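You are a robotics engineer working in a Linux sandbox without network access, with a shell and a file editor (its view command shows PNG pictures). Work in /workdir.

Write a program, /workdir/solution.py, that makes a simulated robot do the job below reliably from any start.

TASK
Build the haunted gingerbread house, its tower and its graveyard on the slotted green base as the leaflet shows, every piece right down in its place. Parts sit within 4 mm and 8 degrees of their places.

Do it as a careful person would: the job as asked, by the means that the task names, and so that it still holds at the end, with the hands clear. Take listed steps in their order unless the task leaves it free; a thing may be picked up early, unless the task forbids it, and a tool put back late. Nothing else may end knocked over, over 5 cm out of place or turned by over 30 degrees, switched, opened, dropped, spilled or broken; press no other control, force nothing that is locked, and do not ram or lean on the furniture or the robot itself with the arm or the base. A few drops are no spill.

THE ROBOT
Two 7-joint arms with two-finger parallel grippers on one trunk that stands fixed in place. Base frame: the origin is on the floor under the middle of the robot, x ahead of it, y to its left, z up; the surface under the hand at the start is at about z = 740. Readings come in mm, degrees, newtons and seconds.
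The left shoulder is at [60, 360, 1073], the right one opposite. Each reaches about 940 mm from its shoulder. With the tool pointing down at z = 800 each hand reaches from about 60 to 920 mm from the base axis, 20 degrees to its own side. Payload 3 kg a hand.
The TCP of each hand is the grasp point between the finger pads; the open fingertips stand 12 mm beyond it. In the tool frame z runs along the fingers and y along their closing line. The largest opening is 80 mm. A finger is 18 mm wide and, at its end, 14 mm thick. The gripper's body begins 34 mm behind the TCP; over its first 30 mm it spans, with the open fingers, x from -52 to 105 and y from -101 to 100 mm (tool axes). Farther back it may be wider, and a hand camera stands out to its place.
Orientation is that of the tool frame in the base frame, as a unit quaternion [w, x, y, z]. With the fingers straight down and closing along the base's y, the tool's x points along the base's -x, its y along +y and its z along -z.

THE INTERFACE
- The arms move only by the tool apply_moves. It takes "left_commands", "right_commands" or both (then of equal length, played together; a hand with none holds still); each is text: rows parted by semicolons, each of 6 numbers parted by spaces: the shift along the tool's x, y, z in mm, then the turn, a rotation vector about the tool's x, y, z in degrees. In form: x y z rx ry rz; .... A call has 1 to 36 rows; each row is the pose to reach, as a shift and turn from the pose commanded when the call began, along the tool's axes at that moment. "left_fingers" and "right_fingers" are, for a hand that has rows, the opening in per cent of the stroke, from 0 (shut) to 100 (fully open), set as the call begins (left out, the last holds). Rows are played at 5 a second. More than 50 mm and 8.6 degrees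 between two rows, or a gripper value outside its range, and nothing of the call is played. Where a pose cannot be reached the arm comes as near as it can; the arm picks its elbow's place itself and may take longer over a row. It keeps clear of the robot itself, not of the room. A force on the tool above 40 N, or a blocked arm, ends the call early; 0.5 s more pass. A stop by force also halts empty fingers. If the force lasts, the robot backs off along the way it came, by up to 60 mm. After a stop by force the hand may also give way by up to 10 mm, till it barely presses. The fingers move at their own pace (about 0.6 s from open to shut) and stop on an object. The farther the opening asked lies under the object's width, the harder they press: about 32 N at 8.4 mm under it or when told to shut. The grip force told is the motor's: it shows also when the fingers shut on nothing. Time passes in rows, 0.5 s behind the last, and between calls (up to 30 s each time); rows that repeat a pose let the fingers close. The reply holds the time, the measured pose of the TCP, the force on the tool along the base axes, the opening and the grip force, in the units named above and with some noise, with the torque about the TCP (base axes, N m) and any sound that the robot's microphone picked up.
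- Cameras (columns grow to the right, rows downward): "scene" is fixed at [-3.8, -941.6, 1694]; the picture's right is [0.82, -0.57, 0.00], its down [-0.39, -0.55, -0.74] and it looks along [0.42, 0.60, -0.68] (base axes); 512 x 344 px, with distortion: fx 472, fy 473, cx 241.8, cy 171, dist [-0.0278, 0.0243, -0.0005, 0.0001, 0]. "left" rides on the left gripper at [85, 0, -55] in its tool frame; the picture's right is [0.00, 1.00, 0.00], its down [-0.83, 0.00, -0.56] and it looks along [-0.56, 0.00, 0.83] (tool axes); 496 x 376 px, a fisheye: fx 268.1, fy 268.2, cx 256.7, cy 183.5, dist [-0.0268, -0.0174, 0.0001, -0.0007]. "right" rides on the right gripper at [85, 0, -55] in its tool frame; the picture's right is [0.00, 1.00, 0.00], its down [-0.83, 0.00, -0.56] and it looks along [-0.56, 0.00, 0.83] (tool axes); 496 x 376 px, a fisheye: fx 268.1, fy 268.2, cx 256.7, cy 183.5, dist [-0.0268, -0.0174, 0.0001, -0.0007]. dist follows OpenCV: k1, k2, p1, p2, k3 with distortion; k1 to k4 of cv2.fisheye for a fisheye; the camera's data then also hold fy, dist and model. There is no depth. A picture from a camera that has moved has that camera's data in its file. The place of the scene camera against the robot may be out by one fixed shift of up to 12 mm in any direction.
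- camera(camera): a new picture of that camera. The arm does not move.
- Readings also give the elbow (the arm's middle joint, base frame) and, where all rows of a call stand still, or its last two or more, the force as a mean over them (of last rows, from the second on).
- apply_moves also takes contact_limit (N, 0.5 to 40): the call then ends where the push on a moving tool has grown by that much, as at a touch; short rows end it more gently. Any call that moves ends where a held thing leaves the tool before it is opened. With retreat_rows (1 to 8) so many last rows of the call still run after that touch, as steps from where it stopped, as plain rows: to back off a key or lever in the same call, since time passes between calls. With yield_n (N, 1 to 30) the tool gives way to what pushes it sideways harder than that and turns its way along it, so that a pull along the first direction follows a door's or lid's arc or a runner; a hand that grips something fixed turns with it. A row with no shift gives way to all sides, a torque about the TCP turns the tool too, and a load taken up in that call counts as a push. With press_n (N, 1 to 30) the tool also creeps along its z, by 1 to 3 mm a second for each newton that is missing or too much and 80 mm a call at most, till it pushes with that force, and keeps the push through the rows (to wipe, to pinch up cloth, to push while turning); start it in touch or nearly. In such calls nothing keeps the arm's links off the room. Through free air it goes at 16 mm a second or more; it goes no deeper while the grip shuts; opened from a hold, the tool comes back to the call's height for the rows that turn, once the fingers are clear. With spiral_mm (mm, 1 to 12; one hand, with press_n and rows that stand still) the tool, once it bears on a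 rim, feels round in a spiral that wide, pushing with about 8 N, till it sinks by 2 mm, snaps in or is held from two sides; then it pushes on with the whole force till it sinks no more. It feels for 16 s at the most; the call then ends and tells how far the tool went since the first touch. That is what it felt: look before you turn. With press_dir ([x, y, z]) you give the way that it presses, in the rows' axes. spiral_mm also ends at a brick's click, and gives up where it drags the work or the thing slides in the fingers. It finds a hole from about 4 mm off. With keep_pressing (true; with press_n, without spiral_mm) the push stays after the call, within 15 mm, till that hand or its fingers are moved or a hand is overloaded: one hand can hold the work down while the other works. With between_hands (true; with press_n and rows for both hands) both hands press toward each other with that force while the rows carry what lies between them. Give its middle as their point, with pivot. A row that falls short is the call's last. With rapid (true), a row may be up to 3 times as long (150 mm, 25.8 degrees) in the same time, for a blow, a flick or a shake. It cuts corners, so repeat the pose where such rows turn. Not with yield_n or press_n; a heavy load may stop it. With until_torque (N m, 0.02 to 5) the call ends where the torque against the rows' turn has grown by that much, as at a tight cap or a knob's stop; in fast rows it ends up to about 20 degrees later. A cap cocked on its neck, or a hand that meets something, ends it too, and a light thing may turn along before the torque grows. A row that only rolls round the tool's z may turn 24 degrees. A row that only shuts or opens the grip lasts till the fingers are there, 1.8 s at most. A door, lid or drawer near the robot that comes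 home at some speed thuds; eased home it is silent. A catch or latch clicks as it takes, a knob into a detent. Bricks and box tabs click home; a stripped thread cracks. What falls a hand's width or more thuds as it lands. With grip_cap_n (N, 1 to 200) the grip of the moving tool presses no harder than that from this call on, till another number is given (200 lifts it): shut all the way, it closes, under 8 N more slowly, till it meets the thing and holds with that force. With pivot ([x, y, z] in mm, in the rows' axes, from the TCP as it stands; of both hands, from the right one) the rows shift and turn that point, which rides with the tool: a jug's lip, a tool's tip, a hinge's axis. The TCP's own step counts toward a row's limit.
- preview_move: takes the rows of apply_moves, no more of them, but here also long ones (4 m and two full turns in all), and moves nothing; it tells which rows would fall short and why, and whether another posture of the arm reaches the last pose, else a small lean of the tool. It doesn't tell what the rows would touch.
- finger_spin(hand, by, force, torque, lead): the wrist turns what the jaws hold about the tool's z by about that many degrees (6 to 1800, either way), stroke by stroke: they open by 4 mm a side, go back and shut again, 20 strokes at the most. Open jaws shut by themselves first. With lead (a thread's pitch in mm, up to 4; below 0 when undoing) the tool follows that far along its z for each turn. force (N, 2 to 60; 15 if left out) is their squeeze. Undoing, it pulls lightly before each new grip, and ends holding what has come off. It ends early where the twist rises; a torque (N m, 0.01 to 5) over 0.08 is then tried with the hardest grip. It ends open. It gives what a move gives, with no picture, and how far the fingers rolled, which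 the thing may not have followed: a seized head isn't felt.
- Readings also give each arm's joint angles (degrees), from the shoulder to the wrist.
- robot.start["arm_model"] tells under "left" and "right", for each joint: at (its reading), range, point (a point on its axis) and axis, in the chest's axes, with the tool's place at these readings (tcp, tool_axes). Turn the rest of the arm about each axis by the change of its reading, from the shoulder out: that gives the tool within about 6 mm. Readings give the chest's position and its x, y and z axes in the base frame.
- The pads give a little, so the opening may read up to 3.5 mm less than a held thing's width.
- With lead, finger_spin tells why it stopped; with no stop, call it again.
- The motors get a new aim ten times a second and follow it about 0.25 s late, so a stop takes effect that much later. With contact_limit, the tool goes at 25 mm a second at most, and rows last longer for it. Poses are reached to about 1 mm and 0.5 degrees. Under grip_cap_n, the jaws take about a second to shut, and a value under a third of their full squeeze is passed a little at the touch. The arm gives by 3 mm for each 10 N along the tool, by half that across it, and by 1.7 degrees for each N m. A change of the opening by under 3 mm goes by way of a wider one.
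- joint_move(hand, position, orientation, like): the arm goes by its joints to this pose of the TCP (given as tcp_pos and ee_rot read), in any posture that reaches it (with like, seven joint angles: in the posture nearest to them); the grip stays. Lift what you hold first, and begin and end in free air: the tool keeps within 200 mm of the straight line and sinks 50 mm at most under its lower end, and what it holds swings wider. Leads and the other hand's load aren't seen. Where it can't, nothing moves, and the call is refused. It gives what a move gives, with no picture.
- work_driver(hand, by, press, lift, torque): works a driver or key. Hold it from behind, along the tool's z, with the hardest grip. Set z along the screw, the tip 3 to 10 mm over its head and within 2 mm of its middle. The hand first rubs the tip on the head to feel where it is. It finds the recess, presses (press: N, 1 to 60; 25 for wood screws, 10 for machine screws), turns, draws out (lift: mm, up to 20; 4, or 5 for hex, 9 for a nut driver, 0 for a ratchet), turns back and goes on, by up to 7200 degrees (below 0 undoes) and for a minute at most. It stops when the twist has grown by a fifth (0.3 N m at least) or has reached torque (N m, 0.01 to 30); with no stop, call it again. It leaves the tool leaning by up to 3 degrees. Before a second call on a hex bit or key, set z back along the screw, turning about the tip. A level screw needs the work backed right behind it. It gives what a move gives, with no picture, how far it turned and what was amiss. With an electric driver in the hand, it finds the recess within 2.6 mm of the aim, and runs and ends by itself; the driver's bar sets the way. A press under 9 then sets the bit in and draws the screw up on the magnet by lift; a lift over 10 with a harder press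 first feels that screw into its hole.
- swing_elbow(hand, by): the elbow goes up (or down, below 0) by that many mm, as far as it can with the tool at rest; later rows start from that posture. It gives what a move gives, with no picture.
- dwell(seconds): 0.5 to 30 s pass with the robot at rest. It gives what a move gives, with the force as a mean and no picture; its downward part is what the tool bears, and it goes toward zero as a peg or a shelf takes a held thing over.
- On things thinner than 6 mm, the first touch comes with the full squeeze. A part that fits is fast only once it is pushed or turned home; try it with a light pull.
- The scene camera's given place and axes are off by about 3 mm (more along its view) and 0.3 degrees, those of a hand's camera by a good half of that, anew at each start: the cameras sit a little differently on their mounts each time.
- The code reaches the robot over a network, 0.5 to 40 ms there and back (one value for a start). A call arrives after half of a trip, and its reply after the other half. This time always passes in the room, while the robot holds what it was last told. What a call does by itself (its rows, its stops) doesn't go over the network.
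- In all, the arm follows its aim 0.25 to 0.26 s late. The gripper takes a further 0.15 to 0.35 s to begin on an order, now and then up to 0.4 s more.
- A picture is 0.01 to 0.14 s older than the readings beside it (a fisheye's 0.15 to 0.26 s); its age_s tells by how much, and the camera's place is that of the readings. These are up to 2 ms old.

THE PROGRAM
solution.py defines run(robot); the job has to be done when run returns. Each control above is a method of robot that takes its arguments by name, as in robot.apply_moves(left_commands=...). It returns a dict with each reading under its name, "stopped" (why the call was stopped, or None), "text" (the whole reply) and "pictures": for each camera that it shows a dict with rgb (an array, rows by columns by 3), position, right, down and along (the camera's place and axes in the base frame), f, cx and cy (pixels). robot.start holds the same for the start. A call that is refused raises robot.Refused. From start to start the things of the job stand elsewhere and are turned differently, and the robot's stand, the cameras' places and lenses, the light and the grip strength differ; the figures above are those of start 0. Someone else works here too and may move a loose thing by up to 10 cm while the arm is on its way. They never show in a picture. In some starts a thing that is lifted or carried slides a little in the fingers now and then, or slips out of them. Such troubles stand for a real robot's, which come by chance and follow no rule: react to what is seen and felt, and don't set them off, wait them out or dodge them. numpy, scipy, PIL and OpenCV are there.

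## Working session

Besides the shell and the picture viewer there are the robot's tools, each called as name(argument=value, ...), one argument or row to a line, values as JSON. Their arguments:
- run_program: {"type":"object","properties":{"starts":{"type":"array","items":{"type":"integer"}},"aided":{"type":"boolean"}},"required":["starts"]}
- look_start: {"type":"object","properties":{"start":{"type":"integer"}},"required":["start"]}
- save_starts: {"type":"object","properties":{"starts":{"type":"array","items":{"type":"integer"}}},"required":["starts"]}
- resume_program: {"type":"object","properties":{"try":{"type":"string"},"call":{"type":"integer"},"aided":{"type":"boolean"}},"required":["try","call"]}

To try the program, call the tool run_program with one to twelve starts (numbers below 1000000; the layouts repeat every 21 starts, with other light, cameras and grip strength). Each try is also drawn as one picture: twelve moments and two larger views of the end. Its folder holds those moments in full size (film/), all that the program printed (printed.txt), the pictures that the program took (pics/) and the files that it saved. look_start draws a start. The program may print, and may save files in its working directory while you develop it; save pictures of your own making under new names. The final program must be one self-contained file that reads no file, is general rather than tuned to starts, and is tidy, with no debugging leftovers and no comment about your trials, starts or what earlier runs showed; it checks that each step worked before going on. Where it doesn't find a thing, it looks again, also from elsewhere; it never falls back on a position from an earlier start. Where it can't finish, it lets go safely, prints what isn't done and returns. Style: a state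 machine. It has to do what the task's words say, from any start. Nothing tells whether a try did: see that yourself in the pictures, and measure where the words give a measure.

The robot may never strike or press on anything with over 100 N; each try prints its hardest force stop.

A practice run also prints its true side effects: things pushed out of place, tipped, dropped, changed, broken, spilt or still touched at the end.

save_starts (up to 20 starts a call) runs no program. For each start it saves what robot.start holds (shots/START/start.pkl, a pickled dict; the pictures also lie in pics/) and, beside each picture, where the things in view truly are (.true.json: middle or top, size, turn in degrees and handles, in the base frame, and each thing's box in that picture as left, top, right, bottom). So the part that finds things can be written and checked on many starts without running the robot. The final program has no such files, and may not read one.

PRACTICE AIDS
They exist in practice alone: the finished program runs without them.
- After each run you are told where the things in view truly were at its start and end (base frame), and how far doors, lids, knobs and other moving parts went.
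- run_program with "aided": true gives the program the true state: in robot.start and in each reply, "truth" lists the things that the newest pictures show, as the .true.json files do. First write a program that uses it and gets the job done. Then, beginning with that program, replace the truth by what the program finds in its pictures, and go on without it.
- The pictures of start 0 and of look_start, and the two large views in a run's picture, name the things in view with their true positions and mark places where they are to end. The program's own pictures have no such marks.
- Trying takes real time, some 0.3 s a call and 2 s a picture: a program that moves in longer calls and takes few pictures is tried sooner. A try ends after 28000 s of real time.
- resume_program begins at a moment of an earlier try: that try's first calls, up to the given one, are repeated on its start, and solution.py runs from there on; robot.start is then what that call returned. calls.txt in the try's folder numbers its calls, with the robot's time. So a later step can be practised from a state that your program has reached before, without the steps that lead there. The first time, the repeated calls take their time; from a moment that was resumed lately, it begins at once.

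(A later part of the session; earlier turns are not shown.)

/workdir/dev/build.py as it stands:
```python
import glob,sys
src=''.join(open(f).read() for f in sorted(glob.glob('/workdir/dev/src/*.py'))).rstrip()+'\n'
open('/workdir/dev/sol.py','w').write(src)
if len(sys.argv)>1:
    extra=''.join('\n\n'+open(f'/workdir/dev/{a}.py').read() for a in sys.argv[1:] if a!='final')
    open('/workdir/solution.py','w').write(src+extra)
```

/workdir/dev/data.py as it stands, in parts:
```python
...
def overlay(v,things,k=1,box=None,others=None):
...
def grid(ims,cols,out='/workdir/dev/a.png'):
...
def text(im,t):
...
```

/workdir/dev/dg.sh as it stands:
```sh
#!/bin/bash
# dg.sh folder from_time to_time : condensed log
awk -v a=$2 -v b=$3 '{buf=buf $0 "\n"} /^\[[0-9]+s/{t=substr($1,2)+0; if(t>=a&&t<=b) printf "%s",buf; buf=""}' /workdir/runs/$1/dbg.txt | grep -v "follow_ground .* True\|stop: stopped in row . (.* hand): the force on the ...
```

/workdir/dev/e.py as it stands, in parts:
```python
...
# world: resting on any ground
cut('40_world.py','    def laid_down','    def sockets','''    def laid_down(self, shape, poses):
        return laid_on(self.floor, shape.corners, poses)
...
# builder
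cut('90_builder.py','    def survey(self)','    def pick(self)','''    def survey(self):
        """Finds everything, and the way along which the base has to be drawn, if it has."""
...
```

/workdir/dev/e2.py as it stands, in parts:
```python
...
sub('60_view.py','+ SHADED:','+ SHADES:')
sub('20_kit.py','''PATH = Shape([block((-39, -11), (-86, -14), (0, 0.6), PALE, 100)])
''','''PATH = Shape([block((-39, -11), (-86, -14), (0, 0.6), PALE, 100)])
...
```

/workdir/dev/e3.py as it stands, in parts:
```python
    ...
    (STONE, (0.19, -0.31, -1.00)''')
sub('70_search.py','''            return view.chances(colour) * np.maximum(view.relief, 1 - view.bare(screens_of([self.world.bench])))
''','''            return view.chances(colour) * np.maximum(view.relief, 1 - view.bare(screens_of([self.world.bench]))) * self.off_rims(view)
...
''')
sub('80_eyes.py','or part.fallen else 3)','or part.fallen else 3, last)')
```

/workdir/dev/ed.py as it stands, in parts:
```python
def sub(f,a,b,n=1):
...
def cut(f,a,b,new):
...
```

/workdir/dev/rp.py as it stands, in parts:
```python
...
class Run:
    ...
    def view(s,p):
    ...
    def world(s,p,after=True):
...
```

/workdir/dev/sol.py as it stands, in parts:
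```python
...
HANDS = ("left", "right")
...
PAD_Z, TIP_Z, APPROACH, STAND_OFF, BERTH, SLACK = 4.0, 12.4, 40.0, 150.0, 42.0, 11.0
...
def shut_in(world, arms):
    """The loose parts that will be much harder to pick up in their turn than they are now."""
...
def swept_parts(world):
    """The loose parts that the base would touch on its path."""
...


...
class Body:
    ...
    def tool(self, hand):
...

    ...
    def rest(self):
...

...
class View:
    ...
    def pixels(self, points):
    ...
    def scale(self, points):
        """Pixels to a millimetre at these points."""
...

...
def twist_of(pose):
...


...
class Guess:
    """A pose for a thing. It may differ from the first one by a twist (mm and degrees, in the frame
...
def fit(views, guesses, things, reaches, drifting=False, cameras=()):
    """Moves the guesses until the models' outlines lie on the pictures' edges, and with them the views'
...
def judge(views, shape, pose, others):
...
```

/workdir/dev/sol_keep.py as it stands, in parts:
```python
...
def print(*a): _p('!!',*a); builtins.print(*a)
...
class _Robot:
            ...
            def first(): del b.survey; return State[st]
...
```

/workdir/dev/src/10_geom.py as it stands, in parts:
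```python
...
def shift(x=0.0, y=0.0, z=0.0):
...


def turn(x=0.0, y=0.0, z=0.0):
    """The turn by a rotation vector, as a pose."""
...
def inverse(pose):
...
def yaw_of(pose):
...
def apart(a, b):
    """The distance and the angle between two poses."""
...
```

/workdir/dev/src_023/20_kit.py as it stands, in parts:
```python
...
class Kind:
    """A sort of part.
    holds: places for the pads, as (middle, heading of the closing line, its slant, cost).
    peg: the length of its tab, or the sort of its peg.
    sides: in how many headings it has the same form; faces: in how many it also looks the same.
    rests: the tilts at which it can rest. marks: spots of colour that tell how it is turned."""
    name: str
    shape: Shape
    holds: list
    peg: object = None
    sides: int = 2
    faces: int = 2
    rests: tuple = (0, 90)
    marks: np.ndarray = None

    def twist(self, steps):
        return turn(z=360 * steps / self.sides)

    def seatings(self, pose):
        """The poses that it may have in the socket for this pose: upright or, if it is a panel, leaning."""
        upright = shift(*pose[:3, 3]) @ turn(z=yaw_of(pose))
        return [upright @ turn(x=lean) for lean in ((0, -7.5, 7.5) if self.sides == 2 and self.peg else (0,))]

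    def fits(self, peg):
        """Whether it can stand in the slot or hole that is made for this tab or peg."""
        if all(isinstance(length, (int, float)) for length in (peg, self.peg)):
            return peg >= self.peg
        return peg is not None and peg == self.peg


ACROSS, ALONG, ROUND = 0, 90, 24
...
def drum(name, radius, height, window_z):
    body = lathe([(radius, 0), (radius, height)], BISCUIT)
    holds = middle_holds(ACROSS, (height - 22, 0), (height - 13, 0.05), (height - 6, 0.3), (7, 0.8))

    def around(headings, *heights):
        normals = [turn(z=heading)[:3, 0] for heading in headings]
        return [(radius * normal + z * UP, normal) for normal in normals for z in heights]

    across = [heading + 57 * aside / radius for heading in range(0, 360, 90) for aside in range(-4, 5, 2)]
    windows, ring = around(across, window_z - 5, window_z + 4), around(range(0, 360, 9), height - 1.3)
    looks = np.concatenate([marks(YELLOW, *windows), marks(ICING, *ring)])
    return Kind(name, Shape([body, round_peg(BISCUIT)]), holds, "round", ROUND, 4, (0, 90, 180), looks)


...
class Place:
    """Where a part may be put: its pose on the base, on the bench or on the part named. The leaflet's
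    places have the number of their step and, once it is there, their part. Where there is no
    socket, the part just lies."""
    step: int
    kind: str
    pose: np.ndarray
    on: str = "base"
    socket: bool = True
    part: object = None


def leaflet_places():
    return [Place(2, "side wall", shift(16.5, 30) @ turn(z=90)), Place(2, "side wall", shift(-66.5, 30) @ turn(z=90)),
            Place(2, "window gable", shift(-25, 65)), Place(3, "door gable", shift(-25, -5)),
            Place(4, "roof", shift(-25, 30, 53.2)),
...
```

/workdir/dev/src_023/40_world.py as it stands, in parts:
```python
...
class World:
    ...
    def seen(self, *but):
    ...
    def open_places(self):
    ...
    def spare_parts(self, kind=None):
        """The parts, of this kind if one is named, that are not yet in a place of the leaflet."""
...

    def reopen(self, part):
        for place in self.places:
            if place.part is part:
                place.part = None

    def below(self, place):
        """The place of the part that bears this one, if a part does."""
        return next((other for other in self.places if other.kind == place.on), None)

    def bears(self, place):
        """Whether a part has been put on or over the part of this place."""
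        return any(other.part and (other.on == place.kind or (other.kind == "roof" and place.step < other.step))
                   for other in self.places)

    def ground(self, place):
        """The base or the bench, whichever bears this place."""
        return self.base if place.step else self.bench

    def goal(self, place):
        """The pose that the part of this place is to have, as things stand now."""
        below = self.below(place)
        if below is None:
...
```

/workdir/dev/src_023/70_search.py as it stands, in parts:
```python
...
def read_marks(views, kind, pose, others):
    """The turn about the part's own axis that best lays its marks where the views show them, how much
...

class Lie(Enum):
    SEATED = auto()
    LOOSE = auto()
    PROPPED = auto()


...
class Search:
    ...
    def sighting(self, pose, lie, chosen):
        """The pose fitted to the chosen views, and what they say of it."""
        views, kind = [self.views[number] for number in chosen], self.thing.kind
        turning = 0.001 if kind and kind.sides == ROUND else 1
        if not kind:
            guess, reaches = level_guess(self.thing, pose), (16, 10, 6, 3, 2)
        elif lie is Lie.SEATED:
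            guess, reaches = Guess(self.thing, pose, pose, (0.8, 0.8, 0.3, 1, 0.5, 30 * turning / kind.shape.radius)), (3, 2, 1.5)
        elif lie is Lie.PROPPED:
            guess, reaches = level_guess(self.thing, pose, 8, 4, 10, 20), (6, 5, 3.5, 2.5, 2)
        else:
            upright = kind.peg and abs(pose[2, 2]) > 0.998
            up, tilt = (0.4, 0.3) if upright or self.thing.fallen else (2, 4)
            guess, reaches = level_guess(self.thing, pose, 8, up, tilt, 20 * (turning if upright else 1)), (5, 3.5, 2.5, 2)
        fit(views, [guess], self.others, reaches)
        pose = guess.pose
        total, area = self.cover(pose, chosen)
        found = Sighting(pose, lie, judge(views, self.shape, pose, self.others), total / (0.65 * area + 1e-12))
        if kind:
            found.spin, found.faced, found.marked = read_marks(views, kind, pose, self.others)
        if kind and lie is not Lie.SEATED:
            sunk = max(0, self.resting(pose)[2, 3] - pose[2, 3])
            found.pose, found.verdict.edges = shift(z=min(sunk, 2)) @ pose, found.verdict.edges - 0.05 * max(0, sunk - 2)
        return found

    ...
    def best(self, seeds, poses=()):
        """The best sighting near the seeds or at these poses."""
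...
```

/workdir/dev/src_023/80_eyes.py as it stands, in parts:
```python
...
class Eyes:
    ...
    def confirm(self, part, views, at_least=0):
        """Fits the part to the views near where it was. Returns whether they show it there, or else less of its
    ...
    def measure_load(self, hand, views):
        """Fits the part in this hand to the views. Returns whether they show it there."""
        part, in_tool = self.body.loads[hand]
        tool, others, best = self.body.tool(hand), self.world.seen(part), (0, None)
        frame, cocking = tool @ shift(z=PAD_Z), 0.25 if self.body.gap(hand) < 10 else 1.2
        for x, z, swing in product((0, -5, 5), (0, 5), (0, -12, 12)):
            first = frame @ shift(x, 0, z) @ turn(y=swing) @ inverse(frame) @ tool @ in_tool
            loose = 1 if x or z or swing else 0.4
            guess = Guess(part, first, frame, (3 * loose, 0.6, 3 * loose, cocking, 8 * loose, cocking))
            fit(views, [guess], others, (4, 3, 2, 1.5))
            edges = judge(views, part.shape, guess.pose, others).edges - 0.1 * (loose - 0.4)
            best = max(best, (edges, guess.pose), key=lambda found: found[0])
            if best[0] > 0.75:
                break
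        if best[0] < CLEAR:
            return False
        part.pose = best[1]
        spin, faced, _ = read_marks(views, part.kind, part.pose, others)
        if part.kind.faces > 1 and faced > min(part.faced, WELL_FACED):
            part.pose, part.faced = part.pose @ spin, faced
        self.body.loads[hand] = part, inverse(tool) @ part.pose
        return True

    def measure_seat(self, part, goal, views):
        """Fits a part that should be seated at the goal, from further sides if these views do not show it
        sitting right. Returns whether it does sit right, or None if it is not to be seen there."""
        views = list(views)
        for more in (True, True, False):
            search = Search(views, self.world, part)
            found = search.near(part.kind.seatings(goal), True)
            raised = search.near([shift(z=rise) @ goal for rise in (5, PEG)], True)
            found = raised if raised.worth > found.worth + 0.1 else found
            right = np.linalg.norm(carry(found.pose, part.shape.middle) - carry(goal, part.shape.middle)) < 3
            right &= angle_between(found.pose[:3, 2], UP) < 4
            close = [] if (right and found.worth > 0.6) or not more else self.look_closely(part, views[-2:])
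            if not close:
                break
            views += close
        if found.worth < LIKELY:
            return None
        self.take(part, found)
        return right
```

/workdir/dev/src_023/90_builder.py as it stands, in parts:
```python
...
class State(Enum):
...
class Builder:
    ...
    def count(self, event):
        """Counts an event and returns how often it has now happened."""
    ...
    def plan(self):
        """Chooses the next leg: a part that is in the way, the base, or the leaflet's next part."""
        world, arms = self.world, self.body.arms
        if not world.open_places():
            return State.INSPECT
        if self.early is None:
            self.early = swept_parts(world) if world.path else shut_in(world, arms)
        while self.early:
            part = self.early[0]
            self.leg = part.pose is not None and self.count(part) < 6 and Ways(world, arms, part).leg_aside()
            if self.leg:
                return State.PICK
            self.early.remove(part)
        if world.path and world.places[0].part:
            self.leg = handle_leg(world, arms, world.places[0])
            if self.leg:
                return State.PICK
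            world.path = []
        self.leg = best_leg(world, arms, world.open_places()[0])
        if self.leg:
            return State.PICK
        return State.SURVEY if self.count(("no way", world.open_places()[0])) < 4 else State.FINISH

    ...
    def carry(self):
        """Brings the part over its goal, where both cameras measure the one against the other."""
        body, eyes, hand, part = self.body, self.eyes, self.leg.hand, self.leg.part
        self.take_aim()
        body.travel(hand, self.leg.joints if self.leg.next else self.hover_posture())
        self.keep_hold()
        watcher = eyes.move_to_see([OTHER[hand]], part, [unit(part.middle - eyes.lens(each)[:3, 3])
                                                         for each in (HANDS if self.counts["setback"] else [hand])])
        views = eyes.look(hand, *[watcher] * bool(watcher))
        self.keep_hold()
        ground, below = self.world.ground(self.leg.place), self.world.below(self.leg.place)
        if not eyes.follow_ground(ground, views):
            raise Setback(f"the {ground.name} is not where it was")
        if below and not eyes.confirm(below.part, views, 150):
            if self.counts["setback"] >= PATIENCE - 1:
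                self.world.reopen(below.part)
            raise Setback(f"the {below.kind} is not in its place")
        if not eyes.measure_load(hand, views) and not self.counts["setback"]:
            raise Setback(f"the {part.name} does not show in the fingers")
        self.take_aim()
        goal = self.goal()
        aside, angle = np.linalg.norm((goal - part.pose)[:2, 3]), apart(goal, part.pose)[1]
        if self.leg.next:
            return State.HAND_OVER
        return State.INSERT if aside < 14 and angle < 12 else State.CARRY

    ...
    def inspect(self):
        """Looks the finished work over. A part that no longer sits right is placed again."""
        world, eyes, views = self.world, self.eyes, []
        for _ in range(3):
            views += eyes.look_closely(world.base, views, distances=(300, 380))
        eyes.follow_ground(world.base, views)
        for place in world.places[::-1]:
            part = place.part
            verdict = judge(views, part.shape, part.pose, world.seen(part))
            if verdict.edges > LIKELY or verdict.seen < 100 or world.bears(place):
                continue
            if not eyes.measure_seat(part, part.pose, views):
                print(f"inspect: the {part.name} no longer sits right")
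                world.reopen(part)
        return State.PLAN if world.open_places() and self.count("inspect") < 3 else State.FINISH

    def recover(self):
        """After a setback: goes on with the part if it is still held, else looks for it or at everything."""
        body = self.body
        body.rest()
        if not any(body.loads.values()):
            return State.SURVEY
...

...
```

```bash
cd /workdir/dev; cat > e1.py <<'E'
from ed import *
sub('20_kit.py','''    rests: the tilts at which it can rest. marks: spots of colour that tell how it is turned."""''','''    rests: the tilts at which it can rest. marks: spots of colour that tell how it is turned.
    flip: the turn end over end after which it has much the same outline, if there is one."""''')
sub('20_kit.py',"    marks: np.ndarray = None\n","    marks: np.ndarray = None\n    flip: np.ndarray = None\n")
sub('20_kit.py','''holds, "round", ROUND, 4, (0, 90, 180), looks)''','''holds, "round", ROUND, 4, (0, 90, 180), looks,
                shift(z=height) @ turn(x=180))''')
sub('70_search.py','''class Lie(Enum):''','''def is_flipped(views, kind, pose, others):
    """Whether the views show a part the other way up than at this pose."""
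    if kind.flip is None:
        return False
    as_it_is, flipped = (judge(views, kind.shape, each, others).edges + read_marks(views, kind, each, others)[2]
                         for each in (pose, pose @ kind.flip))
    return flipped > as_it_is + 0.1


class Lie(Enum):''')
sub('70_search.py','''        pose = guess.pose
        total, area''','''        pose = guess.pose
        if kind and is_flipped(views, kind, pose, self.others):
            pose, lie = pose @ kind.flip, Lie.LOOSE if lie is Lie.SEATED else lie
        total, area''')
sub('80_eyes.py','''        part.pose = best[1]
''','''        part.pose = best[1] @ part.kind.flip if is_flipped(views, part.kind, best[1], others) else best[1]
''')
cut('40_world.py','    def reopen(self, part):','    def ground(self','''    def reopen(self, part):
        """Notes that the part is not in a place, and so neither is what rests on it."""
        for place in self.places:
            if place.part is part:
                place.part = None
                for above in self.places:
                    if above.part and above.rests_on(place):
                        self.reopen(above.part)

    def below(self, place):
        """The place of the part that has the socket for this one, if a part has."""
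        return next((other for other in self.places if other.kind == place.on), None)

    def covering_parts(self):
        """The parts that still rest on one that has to be placed anew, the topmost first."""
        places = self.open_places()
        return [part for place in places[::-1] if any(place.rests_on(other) for other in places)
                for part in self.spare_parts(place.kind)
                if part.pose is not None and np.linalg.norm((part.pose - self.goal(place))[:3, 3]) < 35]

''')
sub('20_kit.py','''    part: object = None

''','''    part: object = None

    def rests_on(self, other):
        return self.on == other.kind or (self.kind == "roof" and other.step < self.step)

''')
sub('90_builder.py',"self.early = swept_parts(world) if world.path else shut_in(world, arms)","self.early = world.covering_parts() or (swept_parts(world) if world.path else shut_in(world, arms))")
sub('90_builder.py',"if below and not eyes.confirm(below.part, views, 150):","if below and not (eyes.confirm(below.part, views, 150) and below.part.seated):")
cut('90_builder.py','        for place in world.places[::-1]:\n            part = place.part','    def recover','''        for place in world.places[::-1]:
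            part, above = place.part, [other for other in world.places if other.rests_on(place)]
            goal = world.goal(place)
            goal = goal @ turn(z=(yaw_of(part.pose) - yaw_of(goal)) * (part.kind.sides > 2))
            verdict = judge(views, part.shape, part.pose, world.seen(part))
            looks_right = verdict.edges > 0.6 or verdict.seen < 100 or any(other.kind == "roof" for other in above)
            if looks_right and apart(part.pose, goal)[0] < 3 and all(other.part for other in above):
                continue
            if not eyes.measure_seat(part, goal, views, 3.6, 6):
                print(f"inspect: the {part.name} no longer sits right")
                world.reopen(part)
        self.early = None
        return State.PLAN if world.open_places() and self.count("inspect") < 3 else State.FINISH

''')
sub('80_eyes.py','def measure_seat(self, part, goal, views):','def measure_seat(self, part, goal, views, distance=3.0, lean=4.0):')
sub('80_eyes.py',"carry(goal, part.shape.middle)) < 3\n","carry(goal, part.shape.middle)) < distance\n")
sub('80_eyes.py',"UP) < 4\n","UP) < lean\n")
E
python e1.py; grep -n "bears" src/*.py; for s in 129 117 121 124 109 125 113; do echo == $s; bash dg.sh 023_start$s 0 3000 130 | awk '/plan chimney/{f=1} /plan (pump|ghost|tree)/{f=0} f' | grep -v "^\[.*\] \(pick\|carry\|insert\|check\|recover\)"; done | cut -c1-120;  cat /tmp/pa.txt /tmp/pb.txt
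```

```text
src/40_world.py:92:        """The base or the bench, whichever bears this place."""
== 129
[139s c65 p21] plan chimney right cost 0.0 w22 lean 0 -> bench chimney step 0
confirm chimney p22 True [-0.3,0,-0.3,0,0,-0.3] e0.94 n266 w0.97 
measure_load chimney p24 True [0.1,0.3,-0.1,0.1,-8.1,0.2] e0.78 n295  
release [0.5,-0.3,1.3,-0.1,0.3,0.5] F [-0.4,-1.2,-0.2] gap 21.0 lean 8
measure_seat chimney p26 True [-1.3,0.5,-1.2,0.3,-0.5,-0.0] e0.79 n314 w0.94 
[757s c384 p86] plan chimney right cost 0.0 w22 lean 0 -> roof chimney step 6
confirm chimney p87 True [-0.1,-0.1,-0.1,0,0.1,-0.2] e0.86 n229 w0.94 
confirm roof p89 True [0.4,-0.6,0.4,-0.3,-0.3,-0.2] e0.45 n808 w0.74 
measure_load chimney p89 True [0,0.4,-0.3,-0.1,0,0.2] e0.84 n346  
stop: None F [0.0,-3.1,7.0] spiral [[0.8,0.7,0.0]]
!! insert: the chimney stopped 11 mm short
confirm roof p91 True [-0.4,-0.4,0.3,0.1,0.1,-0.2] e0.46 n815 w0.73 
measure_load chimney p91 True [0.1,0.4,-0.4,0.2,-0.2,0.0] e0.83 n344  
stop: None F [0.0,0.2,9.2] spiral [[-0.5,-0.4,-0.1]]
!! insert: the chimney stopped 11 mm short
confirm roof p93 True [-0.1,-4.1,0.1,-0.5,0.6,0.0] e0.71 n847 w0.98 
measure_load chimney p93 True [0.1,0,0.8,-0.4,-5.8,-0.0] e0.75 n307  
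stop: None F [0.2,-0.9,5.8] press []
release [-0.4,0,3.0,-0.1,0.2,0.2] F [0.2,-0.9,5.8] gap 21.0 lean 6
measure_seat chimney p95 True [-1.8,0,-2.7,-0.2,-0.5,-0.3] e0.65 n319 w0.90 
== 117
[595s c293 p62] plan chimney right cost 0.0 w22 lean 0 -> roof chimney step 6
confirm chimney p63 True [-1.0,0.9,0,-0.1,-0.1,-1.2] e0.99 n262 w1.11 
confirm roof p65 True [0.0,0,0.2,0.3,0.1,-0.1] e0.85 n788 w1.14 
measure_load chimney p65 True [0.3,0.3,0.2,0.4,0,0.1] e0.86 n347  
release [-0.3,1.4,1.5,0.1,-0.1,-0.1] F [-0.5,-1.0,0.8] gap 21.6 lean 1
measure_seat chimney p67 True [-0.1,-0.4,-1.3,-0.5,0.1,0.1] e0.70 n310 w0.87 
== 121
[747s c395 p87] plan chimney right cost 6.2 w22 lean 24 -> roof chimney step 6
confirm chimney p88 True [0.6,-0.3,1.6,0.2,1.5,2.0] e0.74 n232 w0.84 
confirm roof p90 True [-0.8,0.2,0.4,-0.4,-0.5,-0.1] e0.90 n658 w1.22 
measure_load chimney p90 True [0.5,-0.2,-2.3,-1.4,-0.5,0.0] e0.91 n224  
release [-0.4,0.2,1.5,-0.3,-0.1,0.0] F [0.0,-0.6,1.1] gap 21.6 lean 59
measure_seat chimney p92 True [1.0,-0.3,-0.7,0.4,0.2,0.2] e0.81 n336 w1.08 
== 124
[790s c395 p87] plan chimney right cost 0.1 w22 lean 10 -> roof chimney step 6
confirm chimney p88 True [-0.3,-0.1,0,-0.1,0.1,-0.1] e0.88 n270 w1.02 
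confirm roof p90 True [-0.3,0,0.2,0.2,0.1,-0.0] e0.92 n852 w1.15 
measure_load chimney p90 True [0.0,-0.3,-2.3,0.3,-0.9,0.1] e0.91 n356  
release [-0.1,-0.2,0.8,0.2,0,0.0] F [-1.3,-0.5,1.3] gap 21.2 lean 9
measure_seat chimney p92 True [0.5,0,-0.4,0,0.2,-0.2] e0.82 n323 w1.06 
== 109
[1301s c548 p104] plan chimney right cost 0.1 w22 lean 10 -> roof chimney step 6
confirm chimney p105 True [0,-0.4,-0.2,-0.1,0,-0.1] e0.93 n262 w1.06 
confirm roof p107 True [-1.2,-0.8,0,0.2,-0.1,0.2] e0.90 n893 w1.15 
measure_load chimney p107 True [0,-0.8,0.8,-9.2,0,-0.0] e0.77 n354  
stop: None F [-0.9,-0.9,6.2] press []
release [-0.6,0.3,2.5,0,0.2,-0.3] F [-0.9,-0.9,6.2] gap 21.4 lean 19
measure_seat chimney p109 True [0,1.0,-2.2,-0.9,-0.2,0.3] e0.65 n301 w0.85 
== 125
[570s c290 p63] plan chimney right cost 0.1 w22 lean 10 -> roof chimney step 6
confirm chimney p64 True [1.0,-0.6,0,0,0,0.7] e0.86 n241 w0.90 
confirm roof p66 True [-0.8,0.3,0.1,-0.5,0,0.1] e0.81 n783 w1.10 
measure_load chimney p66 True [-0.4,-1.1,0.2,0.3,0.3,0.1] e0.92 n294  
release [-0.1,0.2,1.5,0,-0.2,-0.1] F [0.0,-0.4,0.0] gap 21.0 lean 10
measure_seat chimney p68 True [0.0,-0.8,-1.3,-0.1,0.1,-0.4] e0.80 n310 w0.98 
== 113
[549s c297 p68] plan chimney left cost 0.0 w22 lean 0 -> roof chimney step 6
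confirm chimney p69 True [0.0,-1.0,-0.2,-0.1,0,1.0] e0.92 n256 w1.03 
confirm roof p71 True [-1.7,-0.7,0.4,-0.1,0.2,0.1] e0.83 n822 w1.19 
measure_load chimney p71 True [-1.7,0.4,0.5,-7.9,0.2,-1.1] e0.79 n308  
stop: row 1 (left hand): it sank and bears again,or is held from F [0.3,-0.6,1.2] spiral [[2.6,2.6,-7.3]]
stop: None F [-1.2,1.0,5.5] press []
release [-4.1,-2.3,2.7,0.1,0.6,-0.0] F [-1.2,1.0,5.5] gap 21.0 lean 8
measure_seat chimney p75 False [1.1,1.5,-1.2,0.3,-0.8,-0.4] e0.81 n693 w1.08 
!! check: the chimney does not sit right
[624s c334 p75] plan chimney right cost 0.0 w22 lean 0 -> roof chimney step 6
confirm chimney p76 False [0.0,0,0,0,0,0.0] e0.63 n215 w0.41 
search chimney p78 True ([713.3,34.7,895.3],0,False) e0.46 n208 w0.58 
search chimney p79 True ([713.5,34.5,895.0],1,False) e0.65 n399 w0.77 
[649s c347 p79] find
[649s c347 p79] plan chimney right cost 0.0 w22 lean 1 -> roof chimney step 6
confirm chimney p80 True [-0.1,0.4,-0.2,0,0,-0.0] e0.98 n220 w1.08 
confirm roof p82 True [1.4,-3.1,0.3,0.2,-0.4,0.2] e0.86 n795 w1.08 
measure_load chimney p82 True [-0.1,0.7,0.4,-0.2,0.7,-0.1] e0.91 n341  
release [0.3,0.1,1.5,0.1,0.1,0.0] F [-0.5,-0.3,0.3] gap 20.9 lean 1
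measure_seat chimney p84 True [0.2,-0.4,-1.3,0.3,-0.1,-0.1] e0.66 n299 w0.77 
0 67s ghos:r7,air[260,-100,90]a103,l1 grav:r5
1 38s grav:r7
2 37s grav:r5
11 61s ghos:l4>bench,r1 grav:r7
12 63s spir:r6,air[260,-100,140]a133,l1 pump:r9>bench,r4 grav:l8>bench,l5
```

```bash
cd /workdir/dev; export OMP_NUM_THREADS=1; python build.py; cat > t6.py <<'E'
from rp import *
ims=[]
for folder,ps in (('023_start109',(106,107)),('023_start113',(70,71)),('023_start129',(23,24))):
    R=Run(folder)
    for after in (False,True):
      for p in ps:
        v=R.view(p); w=R.world(p,after); t=next(q for q in w.parts if q.name=='chimney')
        cc=v.pixels(t.middle); r=t.shape.radius*v.scale(t.middle)*1.5; n=320
        ims.append(text(cv2.resize(overlay(v,[t],n/2/r,(cc[0]-r,cc[1]-r,cc[0]+r,cc[1]+r),w.seen()),(n,n)),f'{p} {v.hand} {after} e%.2f'%judge([v],t.shape,t.pose,w.seen(t)).edges))
grid(ims,4)
E
python t6.py
```

```text
(no output)
```

View /workdir/dev/a.png

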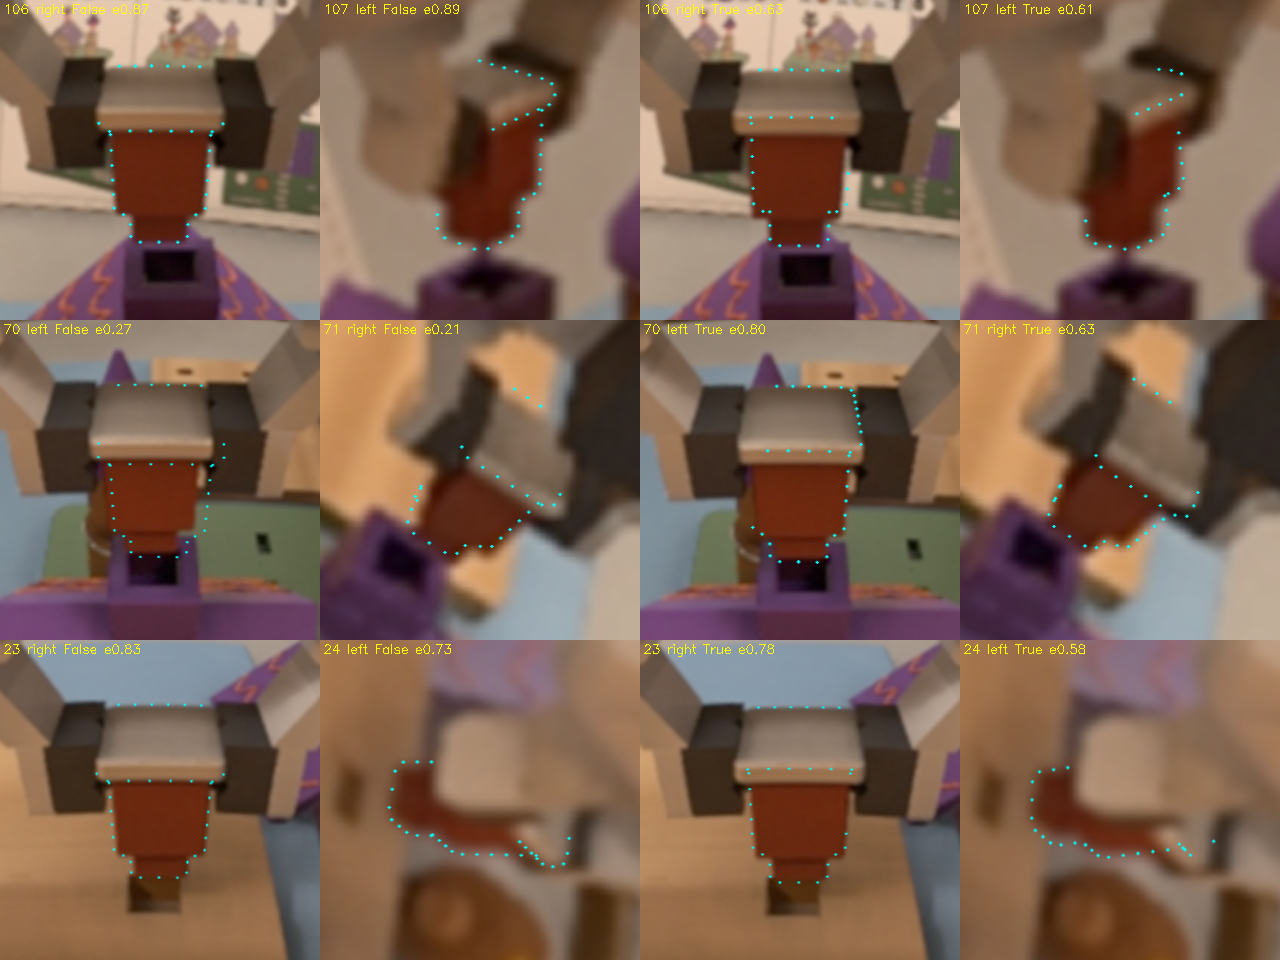

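```bash
cd /workdir/dev; export OMP_NUM_THREADS=1; cat > lb.py <<'E'
from rp import *
def fits(part,in_tool,tool,gap,views,others,starts,stop):
    best=(0,None); frame,cocking=tool@shift(z=PAD_Z),0.25 if gap<10 else 1.2
    for x,z,swing,reaches in starts:
        first=frame@shift(x,0,z)@turn(y=swing)@inverse(frame)@tool@in_tool
        loose=1 if x or z or swing else .4
        g=Guess(part,first,frame,(3*loose,.6,3*loose,cocking,8*loose,cocking)); fit(views,[g],others,reaches)
        e=judge(views,part.shape,g.pose,others).edges-.1*(loose-.4)
        best=max(best,(e,g.pose),key=lambda f:f[0])
        if best[0]>stop: break
    return best
W=(4,3,2,1.5); old=[(*s,W) for s in product((0,-5,5),(0,5),(0,-12,12))]; new=[(0,0,0,(2,1.5,1.5))]+old
for folder in sys.argv[1:]:
    R=Run(folder); n=0; last=0
    for name,c,p,*_ in R.L:
        if name=='carry' and p-last==2 and R.V[p-1][4]:
            V=[R.view(p-1),R.view(p)]; w=R.world(p,False); h,(i,it)=list(V[0].loads.items())[0]; part=w.parts[i]; T=V[0].tools[h]; gap=R.V[p-1][1][HANDS.index(h)][0]
            a=fits(part,it,T,gap,V,w.seen(part),old,.75); b=fits(part,it,T,gap,V,w.seen(part),new,.8); n+=1
            if a[1] is None or b[1] is None: continue
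            d=apart(a[1],b[1]); tw=lambda q:np.round(twist_of(inverse(T@shift(z=4))@q@inverse(it)@shift(z=4)),1).tolist()
            if d[0]>.5 or d[1]>1.5: print(folder[-3:],p,part.name,'old %.2f'%a[0],tw(a[1]),'new %.2f'%b[0],tw(b[1]))
        last=p
    print(folder,n,flush=True)
E
timeout 550 python lb.py 023_start109 023_start113 023_start129 023_start117 023_start121 023_start124 023_start125 | sed 's/, /,/g'
```

```text
109 107 chimney old 0.77 [-2.2,0.0,-0.1,0.0,9.2,-0.0] new 0.89 [-0.3,0.1,0.1,0.6,0.7,0.2]
023_start109 36
113 71 chimney old 0.82 [-3.5,1.6,0.1,-0.4,7.4,1.0] new 0.86 [-1.7,1.3,0.2,-0.7,0.5,0.5]
113 100 tree old 0.72 [-1.7,1.1,1.0,0.0,0.2,0.0] new 0.73 [-1.6,1.2,1.0,0.0,0.7,0.0]
023_start113 20
129 24 chimney old 0.77 [-2.3,-0.2,0.2,0.1,8.2,-0.2] new 0.83 [-0.8,-0.2,0.5,0.4,0.2,-0.2]
129 91 chimney old 0.75 [-1.6,-0.1,0.3,-0.1,8.7,-0.1] new 0.82 [-0.1,0.1,0.3,0.1,0.3,0.1]
023_start129 26
117 136 gravestone old 0.78 [-0.2,-0.0,1.5,-0.0,-1.3,0.0] new 0.81 [-0.7,0.0,2.5,-0.0,-3.2,-0.0]
117 143 gravestone old 0.78 [-1.0,0.3,1.4,-0.0,1.5,0.0] new 0.81 [-1.9,0.3,1.8,-0.0,2.7,0.0]
023_start117 26
023_start121 24
023_start124 22
023_start125 17
```

```bash
cd /workdir/dev; cat > e1.py <<'E'
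from ed import *
sub('80_eyes.py',"""        for x, z, swing in product((0, -5, 5), (0, 5), (0, -12, 12)):
""","""        for reach, x, z, swing in [(2, 0, 0, 0), *product([4], (0, -5, 5), (0, 5), (0, -12, 12))]:
""")
sub('80_eyes.py',"fit(views, [guess], others, (4, 3, 2, 1.5))","fit(views, [guess], others, np.linspace(reach, 1.5, 4))")
E
python e1.py; python build.py; bash dg.sh 023_start117 640 1800 125 | grep -v "^\[.*\] \(pick\|carry\|insert\|check\|recover\)\|confirm .* True" | head -120; cat /tmp/pa.txt /tmp/pb.txt
```

```text
measure_load pumpkin p70 True [0.4,0.9,-1.4,7.7,-0.1,0.1] e0.79 n244  faced 1.5
stop: row 1 (right hand): it sank and bears again,or is held fro F [-0.6,-0.2,0.1] spiral [[-0.4,0.3,-6.7]]
release [0.4,0.4,1.4,0,-0.1,0.4] F [-0.6,-0.2,0.1] gap 27.5 lean 68
measure_seat pumpkin p72 True [-0.8,-0.6,-1.3,0.1,0.1,-0.4] e0.82 n261 w1.17 faced 1.7
[692s c346 p72] plan pumpkin right cost 3.8 w29 lean 30 -> base pumpkin step 7
measure_load pumpkin p75 True [-4.5,-1.0,-3.1,-2.3,8.9,-0.0] e0.60 n108  faced 1.6
measure_load pumpkin p77 True [5.6,1.6,5.4,4.5,-16.4,0.1] e0.64 n216  faced 1.6
measure_load pumpkin p79 True [0.3,-0.4,-0.1,0,-0.4,-0.0] e0.69 n175  faced 1.6
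stop: row 1 (right hand): it sank and bears again,or is held fro F [0.3,0.2,1.0] spiral [[-1.1,-1.9,-9.5]]
release [0.7,1.0,0.6,-0.4,0,-0.1] F [0.3,0.2,1.0] gap 28.0 lean 22
measure_seat pumpkin p81 True [-0.2,-0.5,-0.6,0.4,0,0.1] e0.84 n244 w1.17 faced 1.4
[785s c385 p81] plan pumpkin right cost 3.8 w29 lean 30 -> base pumpkin step 7
measure_load pumpkin p84 True [-1.2,-0.6,0.4,-0.1,0.2,-0.0] e0.58 n135  faced 1.6
release [-0.2,-0.2,0.3,0.1,-0.2,0.4] F [-0.2,1.1,0.3] gap 27.5 lean 31
measure_seat pumpkin p86 True [0,0.3,-0.3,-0.1,0.2,-0.4] e0.85 n216 w1.12 faced 1.6
[828s c412 p86] plan ghost right cost 0.7 w25 lean 15 -> base ghost step 7
confirm ghost p87 False [0.0,0,0,0,0,0.0] e0.19 n234 w0.15 
search ghost p89 True ([497.8,-140.9,766.8],98,False) e0.75 n205 w0.95 faced 0.2
search ghost p90 True ([498.8,-141.0,767.3],100,False) e0.78 n391 w1.08 faced 0.2
[881s c431 p91] find
[881s c431 p91] plan ghost left cost 11.4 w29 lean 6 -> air ghost step 0
measure_load ghost p94 True [0.8,0,-1.2,0.8,1.2,0.0] e0.67 n353  faced 1.7
release [-1.0,0.6,0.5,-0.7,-0.2,-0.3] F [0.9,1.1,0.7] gap 27.0 lean 60
[970s c456 p94] hand_over
measure_load ghost p96 True [-0.3,1.4,0.6,0.4,0.7,-0.0] e0.68 n213  faced 1.7
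release [0.1,-0.2,1.6,0,0.1,-0.2] F [0.5,0,0.0] gap 24.9 lean 30
measure_seat ghost p99 True [0.2,0.5,-1.1,0.1,0,0.2] e0.69 n230 w1.02 faced 1.7
[1014s c476 p99] plan ghost right cost 0.7 w25 lean 15 -> base ghost step 7
measure_load ghost p102 True [-2.4,0.5,0.8,-0.7,-0.5,-0.0] e0.83 n272  faced 1.7
release [0.2,-0.7,1.1,0,-0.1,0.1] F [-0.8,0.3,-0.2] gap 23.8 lean 15
measure_seat ghost p104 True [-0.3,0.7,-0.7,-0.2,0.2,1.4] e0.77 n284 w1.24 faced 1.3
[1078s c508 p105] plan tree left cost 0.7 w7 lean 30 -> base tree step 7
measure_load tree p108 True [0.4,-0.4,-1.2,0,0,-0.0] e0.83 n573  
release [0.4,0.3,-1.1,-0.1,0.2,0.1] F [0.6,0.9,0.6] gap 6.9 lean 30
measure_seat tree p110 True [0,0,1.0,-0.1,0,0.0] e0.67 n620 w0.64 
[1123s c535 p110] plan gravestone left cost 3.6 w26 lean 20 -> base gravestone step 8
measure_load gravestone p113 True [-1.2,1.0,0.3,-0.1,0.3,-0.3] e0.85 n263  
measure_load gravestone p115 True [0.2,-0.1,-0.4,-0.5,-0.4,-0.0] e0.79 n274  
stop: None F [4.9,1.6,4.2] spiral [[2.0,4.6,-3.0]]
release [-5.1,2.0,-4.3,0.8,0,-0.2] F [4.9,1.6,4.2] gap 25.3 lean 19
measure_seat gravestone p119 None [0.2,1.6,0,0,0,-0.1] e0.28 n340 w0.41 
search gravestone p121 True ([853.0,193.6,749.5],0,False) e0.30 n158 w0.47 
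search gravestone p122 True ([847.0,178.4,749.5],0,False) e0.29 n193 w0.52 
search gravestone p123 True ([847.3,178.0,749.5],0,False) e0.28 n213 w0.51 
[1265s c588 p123] find
[1265s c588 p123] plan gravestone left cost 3.7 w26 lean 20 -> base gravestone step 8
measure_load gravestone p126 True [1.1,0.7,0,1.0,-1.2,0.2] e0.88 n274  
release [0.1,-0.1,0.3,0,0.4,0.0] F [1.5,0.3,0.3] gap 25.2 lean 19
measure_seat gravestone p128 True [0,0.5,0,-0.4,-0.4,0.1] e0.89 n235 w1.03 
[1322s c615 p128] plan gravestone left cost 8.0 w7 lean 0 -> bench tree step 0
measure_load gravestone p131 True [0.7,-0.2,0.2,0,-2.5,0.0] e0.79 n350  
release [-1.0,0.6,-2.0,-0.2,-0.3,0.3] F [-1.4,0,0.2] gap 6.7 lean 3
measure_seat gravestone p133 True [-0.7,-0.4,1.9,-0.3,0.1,-0.6] e0.58 n268 w0.64 
[1375s c642 p133] plan gravestone left cost 5.0 w7 lean 60 -> base gravestone step 8
measure_load gravestone p136 True [0.3,0,-1.3,0,2.2,-0.0] e0.84 n210  
measure_load gravestone p138 True [-0.3,-0.2,0.8,0,0.4,-0.0] e0.75 n207  
release [0.5,0.6,0.2,0.2,0.1,0.3] F [-0.5,0.5,0.9] gap 6.5 lean 62
measure_seat gravestone p140 True [-0.5,-0.6,-0.2,-0.5,-0.1,-0.7] e0.66 n243 w0.73 
[1443s c676 p140] plan gravestone left cost 5.0 w7 lean 60 -> base gravestone step 8
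measure_load gravestone p143 True [1.2,-0.2,-1.4,0,-1.5,-0.0] e0.86 n186  
release [0.6,0.4,0.7,-0.2,0.1,-0.0] F [-0.2,-0.2,-0.3] gap 6.5 lean 58
measure_seat gravestone p145 True [-0.2,-0.1,-0.6,0.3,0,0.3] e0.95 n255 w1.08 
[1485s c703 p145] plan
[1555s c737 p155] survey
[1555s c737 p155] plan
confirm gravestone p165 False [0,0,0,0,0,0.0] e0.22 n144 w0.44 
search gravestone p165 True ([860.2,-174.8,753.2],79,False) e0.48 n309 w0.68 
search gravestone p166 True ([853.9,-151.3,759.2],90,False) e0.54 n448 w0.48 
search gravestone p167 True ([883.0,-170.1,749.5],0,False) e0.40 n128 w0.57 
search gravestone p168 True ([872.3,-166.5,749.4],8,False) e0.42 n197 w0.58 
search gravestone p169 True ([872.4,-165.7,750.0],7,False) e0.43 n215 w0.66 
[1675s c782 p169] survey
[1675s c782 p169] plan
[1746s c815 p179] survey
[1746s c815 p179] plan
[1746s c815 p179] finish
0 67s ghos:r7,air[260,-100,90]a103,l1 grav:r5
1 38s grav:r7
2 37s grav:r5
3 70s BASE [ -0. -81.] yaw -90 11s early chim:r0 early pump:r0 ghos:r10,air[-260,-100,90]a97,l1 tree:l4>bench,l0 grav:r8>bench,r5
4 87s shut air,air,spir:r5 shut pump:r1 grav:r5
5 66s grav:r7
6 52s grav:r7
11 61s ghos:l4>bench,r1 grav:r7
12 63s spir:r6,air[260,-100,140]a133,l1 pump:r9>bench,r4 grav:l8>bench,l5
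13 94s slim:r7,air[260,-100,90]a105,l0 spir:r5 pump:r7>bench,r3 ghos:r6>bench,l3 grav:l9>bench,l5
14 63s spir:r5 ghos:r4>bench,l1 grav:r5
15 70s slim:r8,air[-190,-100,90]a115,l2 grav:r5
```

```bash
cd /workdir/dev; export OMP_NUM_THREADS=1; bash dg.sh 023_start117 1123 1210 170 | head -20; python rp.py 023_start117 114,115,116,117,119,120
```

```text
measure_seat tree p110 True [0,0,1.0,-0.1,0,0.0] e0.67 n620 w0.64 
[1123s c535 p110] check
[1123s c535 p110] plan gravestone left cost 3.6 w26 lean 20 -> base gravestone step 8
confirm gravestone p111 True [0.0,-0.6,0.2,0.4,0,-0.1] e0.96 n180 w0.92 
[1143s c543 p111] pick
measure_load gravestone p113 True [-1.2,1.0,0.3,-0.1,0.3,-0.3] e0.85 n263  
[1157s c549 p113] carry
measure_load gravestone p115 True [0.2,-0.1,-0.4,-0.5,-0.4,-0.0] e0.79 n274  
[1169s c554 p115] carry
stop: None F [4.9,1.6,4.2] spiral [[2.0,4.6,-3.0]]
release [-5.1,2.0,-4.3,0.8,0,-0.2] F [4.9,1.6,4.2] gap 25.3 lean 19
[1197s c563 p115] insert
```

View /workdir/dev/a.png

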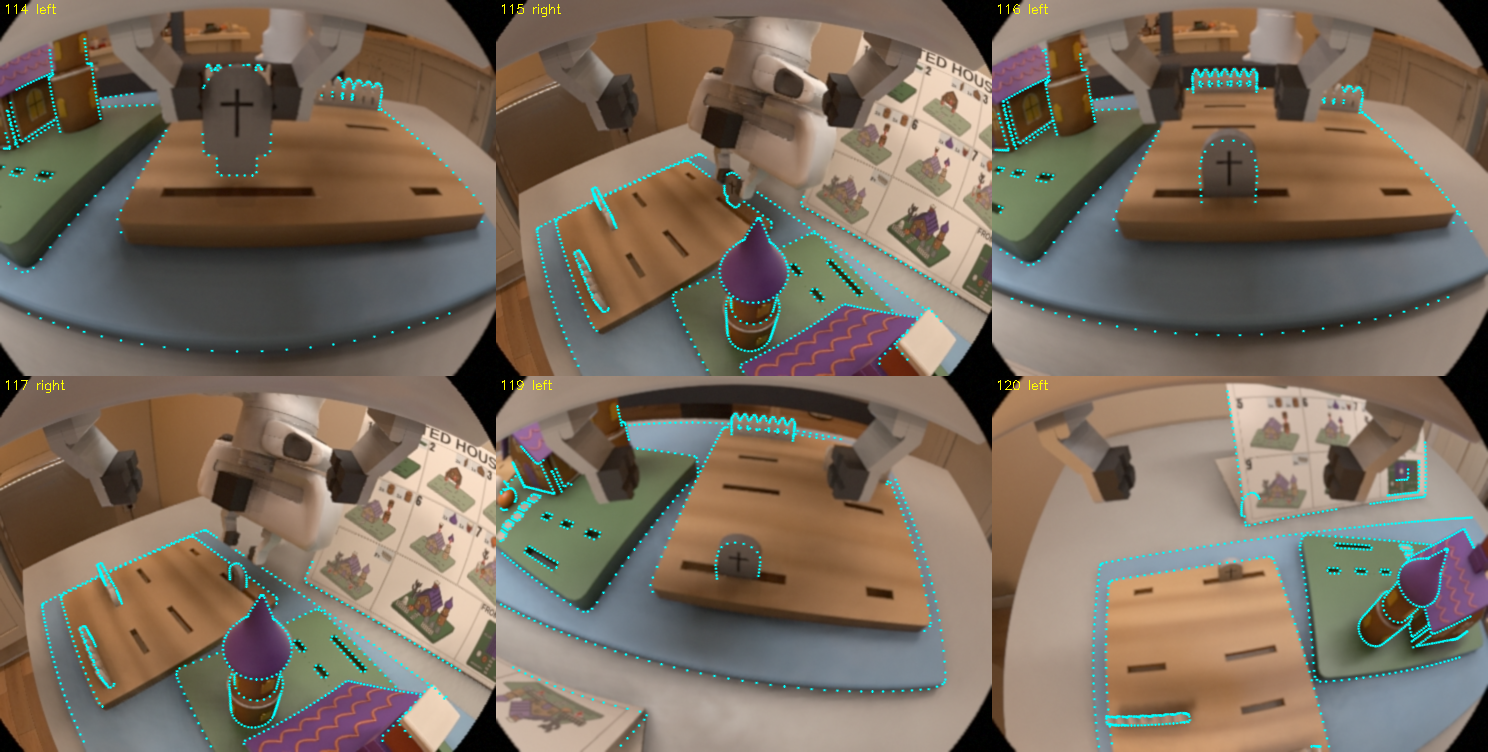

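```bash
cd /workdir/dev; export OMP_NUM_THREADS=1; python rp.py 023_start117 156,158,159,166,168,169; bash dg.sh 023_start109 130 760 140 | grep -v "^\[.*\] \(pick\|carry\|insert\|check\|recover\)\|confirm .* True\|measure_load.*True" | head -50
```

```text
search roof p11 True ([896.0,-341.0,746.5],6,False) e0.79 n1022 w1.12 
search spire p11 True ([883.4,-97.9,761.5],0,False) e0.75 n485 w1.01 
search wide drum p11 True ([582.5,-161.1,761.5],0,False) e0.69 n693 w1.07 faced 40.5
search slim drum p11 True ([570.0,-324.1,761.5],0,False) e0.67 n290 w0.91 faced 21.9
search chimney p11 True ([692.2,-428.0,761.8],0,False) e0.69 n350 w0.82 
search pumpkin p11 True ([892.6,-162.8,761.5],0,False) e0.80 n302 w0.99 faced 1.3
search ghost p11 True ([566.6,-99.9,761.7],0,False) e0.69 n423 w1.00 faced 0.8
search roof p12 True ([894.8,-340.6,746.8],7,False) e0.78 n1412 w1.09 
search spire p13 True ([883.1,-98.5,761.6],3,False) e0.70 n640 w0.99 
search wide drum p14 True ([582.2,-160.8,761.5],0,False) e0.73 n867 w1.15 faced 51.0
search slim drum p15 True ([570.2,-323.8,761.5],0,False) e0.65 n517 w0.90 faced 43.9
search chimney p16 True ([691.9,-427.7,762.6],0,False) e0.76 n587 w0.98 
search pumpkin p17 True ([892.9,-162.4,761.5],0,False) e0.71 n405 w0.99 faced 2.2
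search ghost p18 True ([566.6,-99.7,761.5],0,False) e0.66 n528 w0.94 faced 0.8
[142s c63 p20] survey
[142s c63 p20] plan spire right cost 15.8 w42 lean 29 -> air spire step 0
release [-0.7,-1.0,-0.1,0.1,0.1,-0.1] F [-1.4,0.6,-0.8] gap 40.7 lean 65
[225s c87 p23] hand_over
release [-0.8,0.5,1.0,-0.2,0,-0.6] F [-0.4,-0.1,-0.1] gap 40.6 lean 68
[255s c99 p25] hand_over
release [0.7,-0.6,0.8,-0.1,-0.1,0.0] F [3.4,-0.2,-1.6] gap 40.9 lean 69
[318s c119 p29] hand_over
release [-0.4,-1.4,1.7,0.4,-0.1,0.1] F [-0.7,-0.6,-0.2] gap 40.8 lean 70
[355s c133 p31] hand_over
release [-0.3,-0.6,-0.8,0.2,0.2,0.2] F [-1.3,-0.1,-0.4] gap 40.8 lean 69
[396s c146 p33] hand_over
release [0.6,0.5,-0.1,-0.2,0,-0.3] F [0.7,-0.8,-4.4] gap 41.1 lean 68
[429s c159 p35] hand_over
release [-0.6,-0.5,0.6,0,0.1,-0.1] F [2.5,0.6,-1.6] gap 40.7 lean 68
[478s c173 p37] hand_over
release [-0.1,-0.1,0.3,-0.1,-0.3,0.1] F [-0.8,0.1,2.5] gap 40.8 lean 68
[510s c186 p39] hand_over
release [0.6,0.1,0.2,0,-0.1,-0.0] F [3.3,0.9,-2.3] gap 40.8 lean 69
[561s c201 p41] hand_over
release [0.3,0,-0.6,0.2,-0.4,0.1] F [-0.4,0,-0.2] gap 40.8 lean 67
[596s c214 p43] hand_over
release [1.1,-1.6,0,0,-0.2,-0.1] F [3.8,0.1,-1.2] gap 41.0 lean 68
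[647s c229 p45] hand_over
release [0,-0.6,0.2,0.1,0.1,0.3] F [-3.0,0.9,1.6] gap 41.0 lean 70
[690s c243 p47] hand_over
release [2.1,0.3,0.3,-0.2,-0.3,-0.1] F [-2.9,0.3,-0.4] gap 40.7 lean 68
[732s c256 p49] hand_over
release [1.0,0.7,0.5,-0.3,-0.1,0.2] F [0.3,0.8,0.6] gap 41.1 lean 68
[758s c268 p51] hand_over
```

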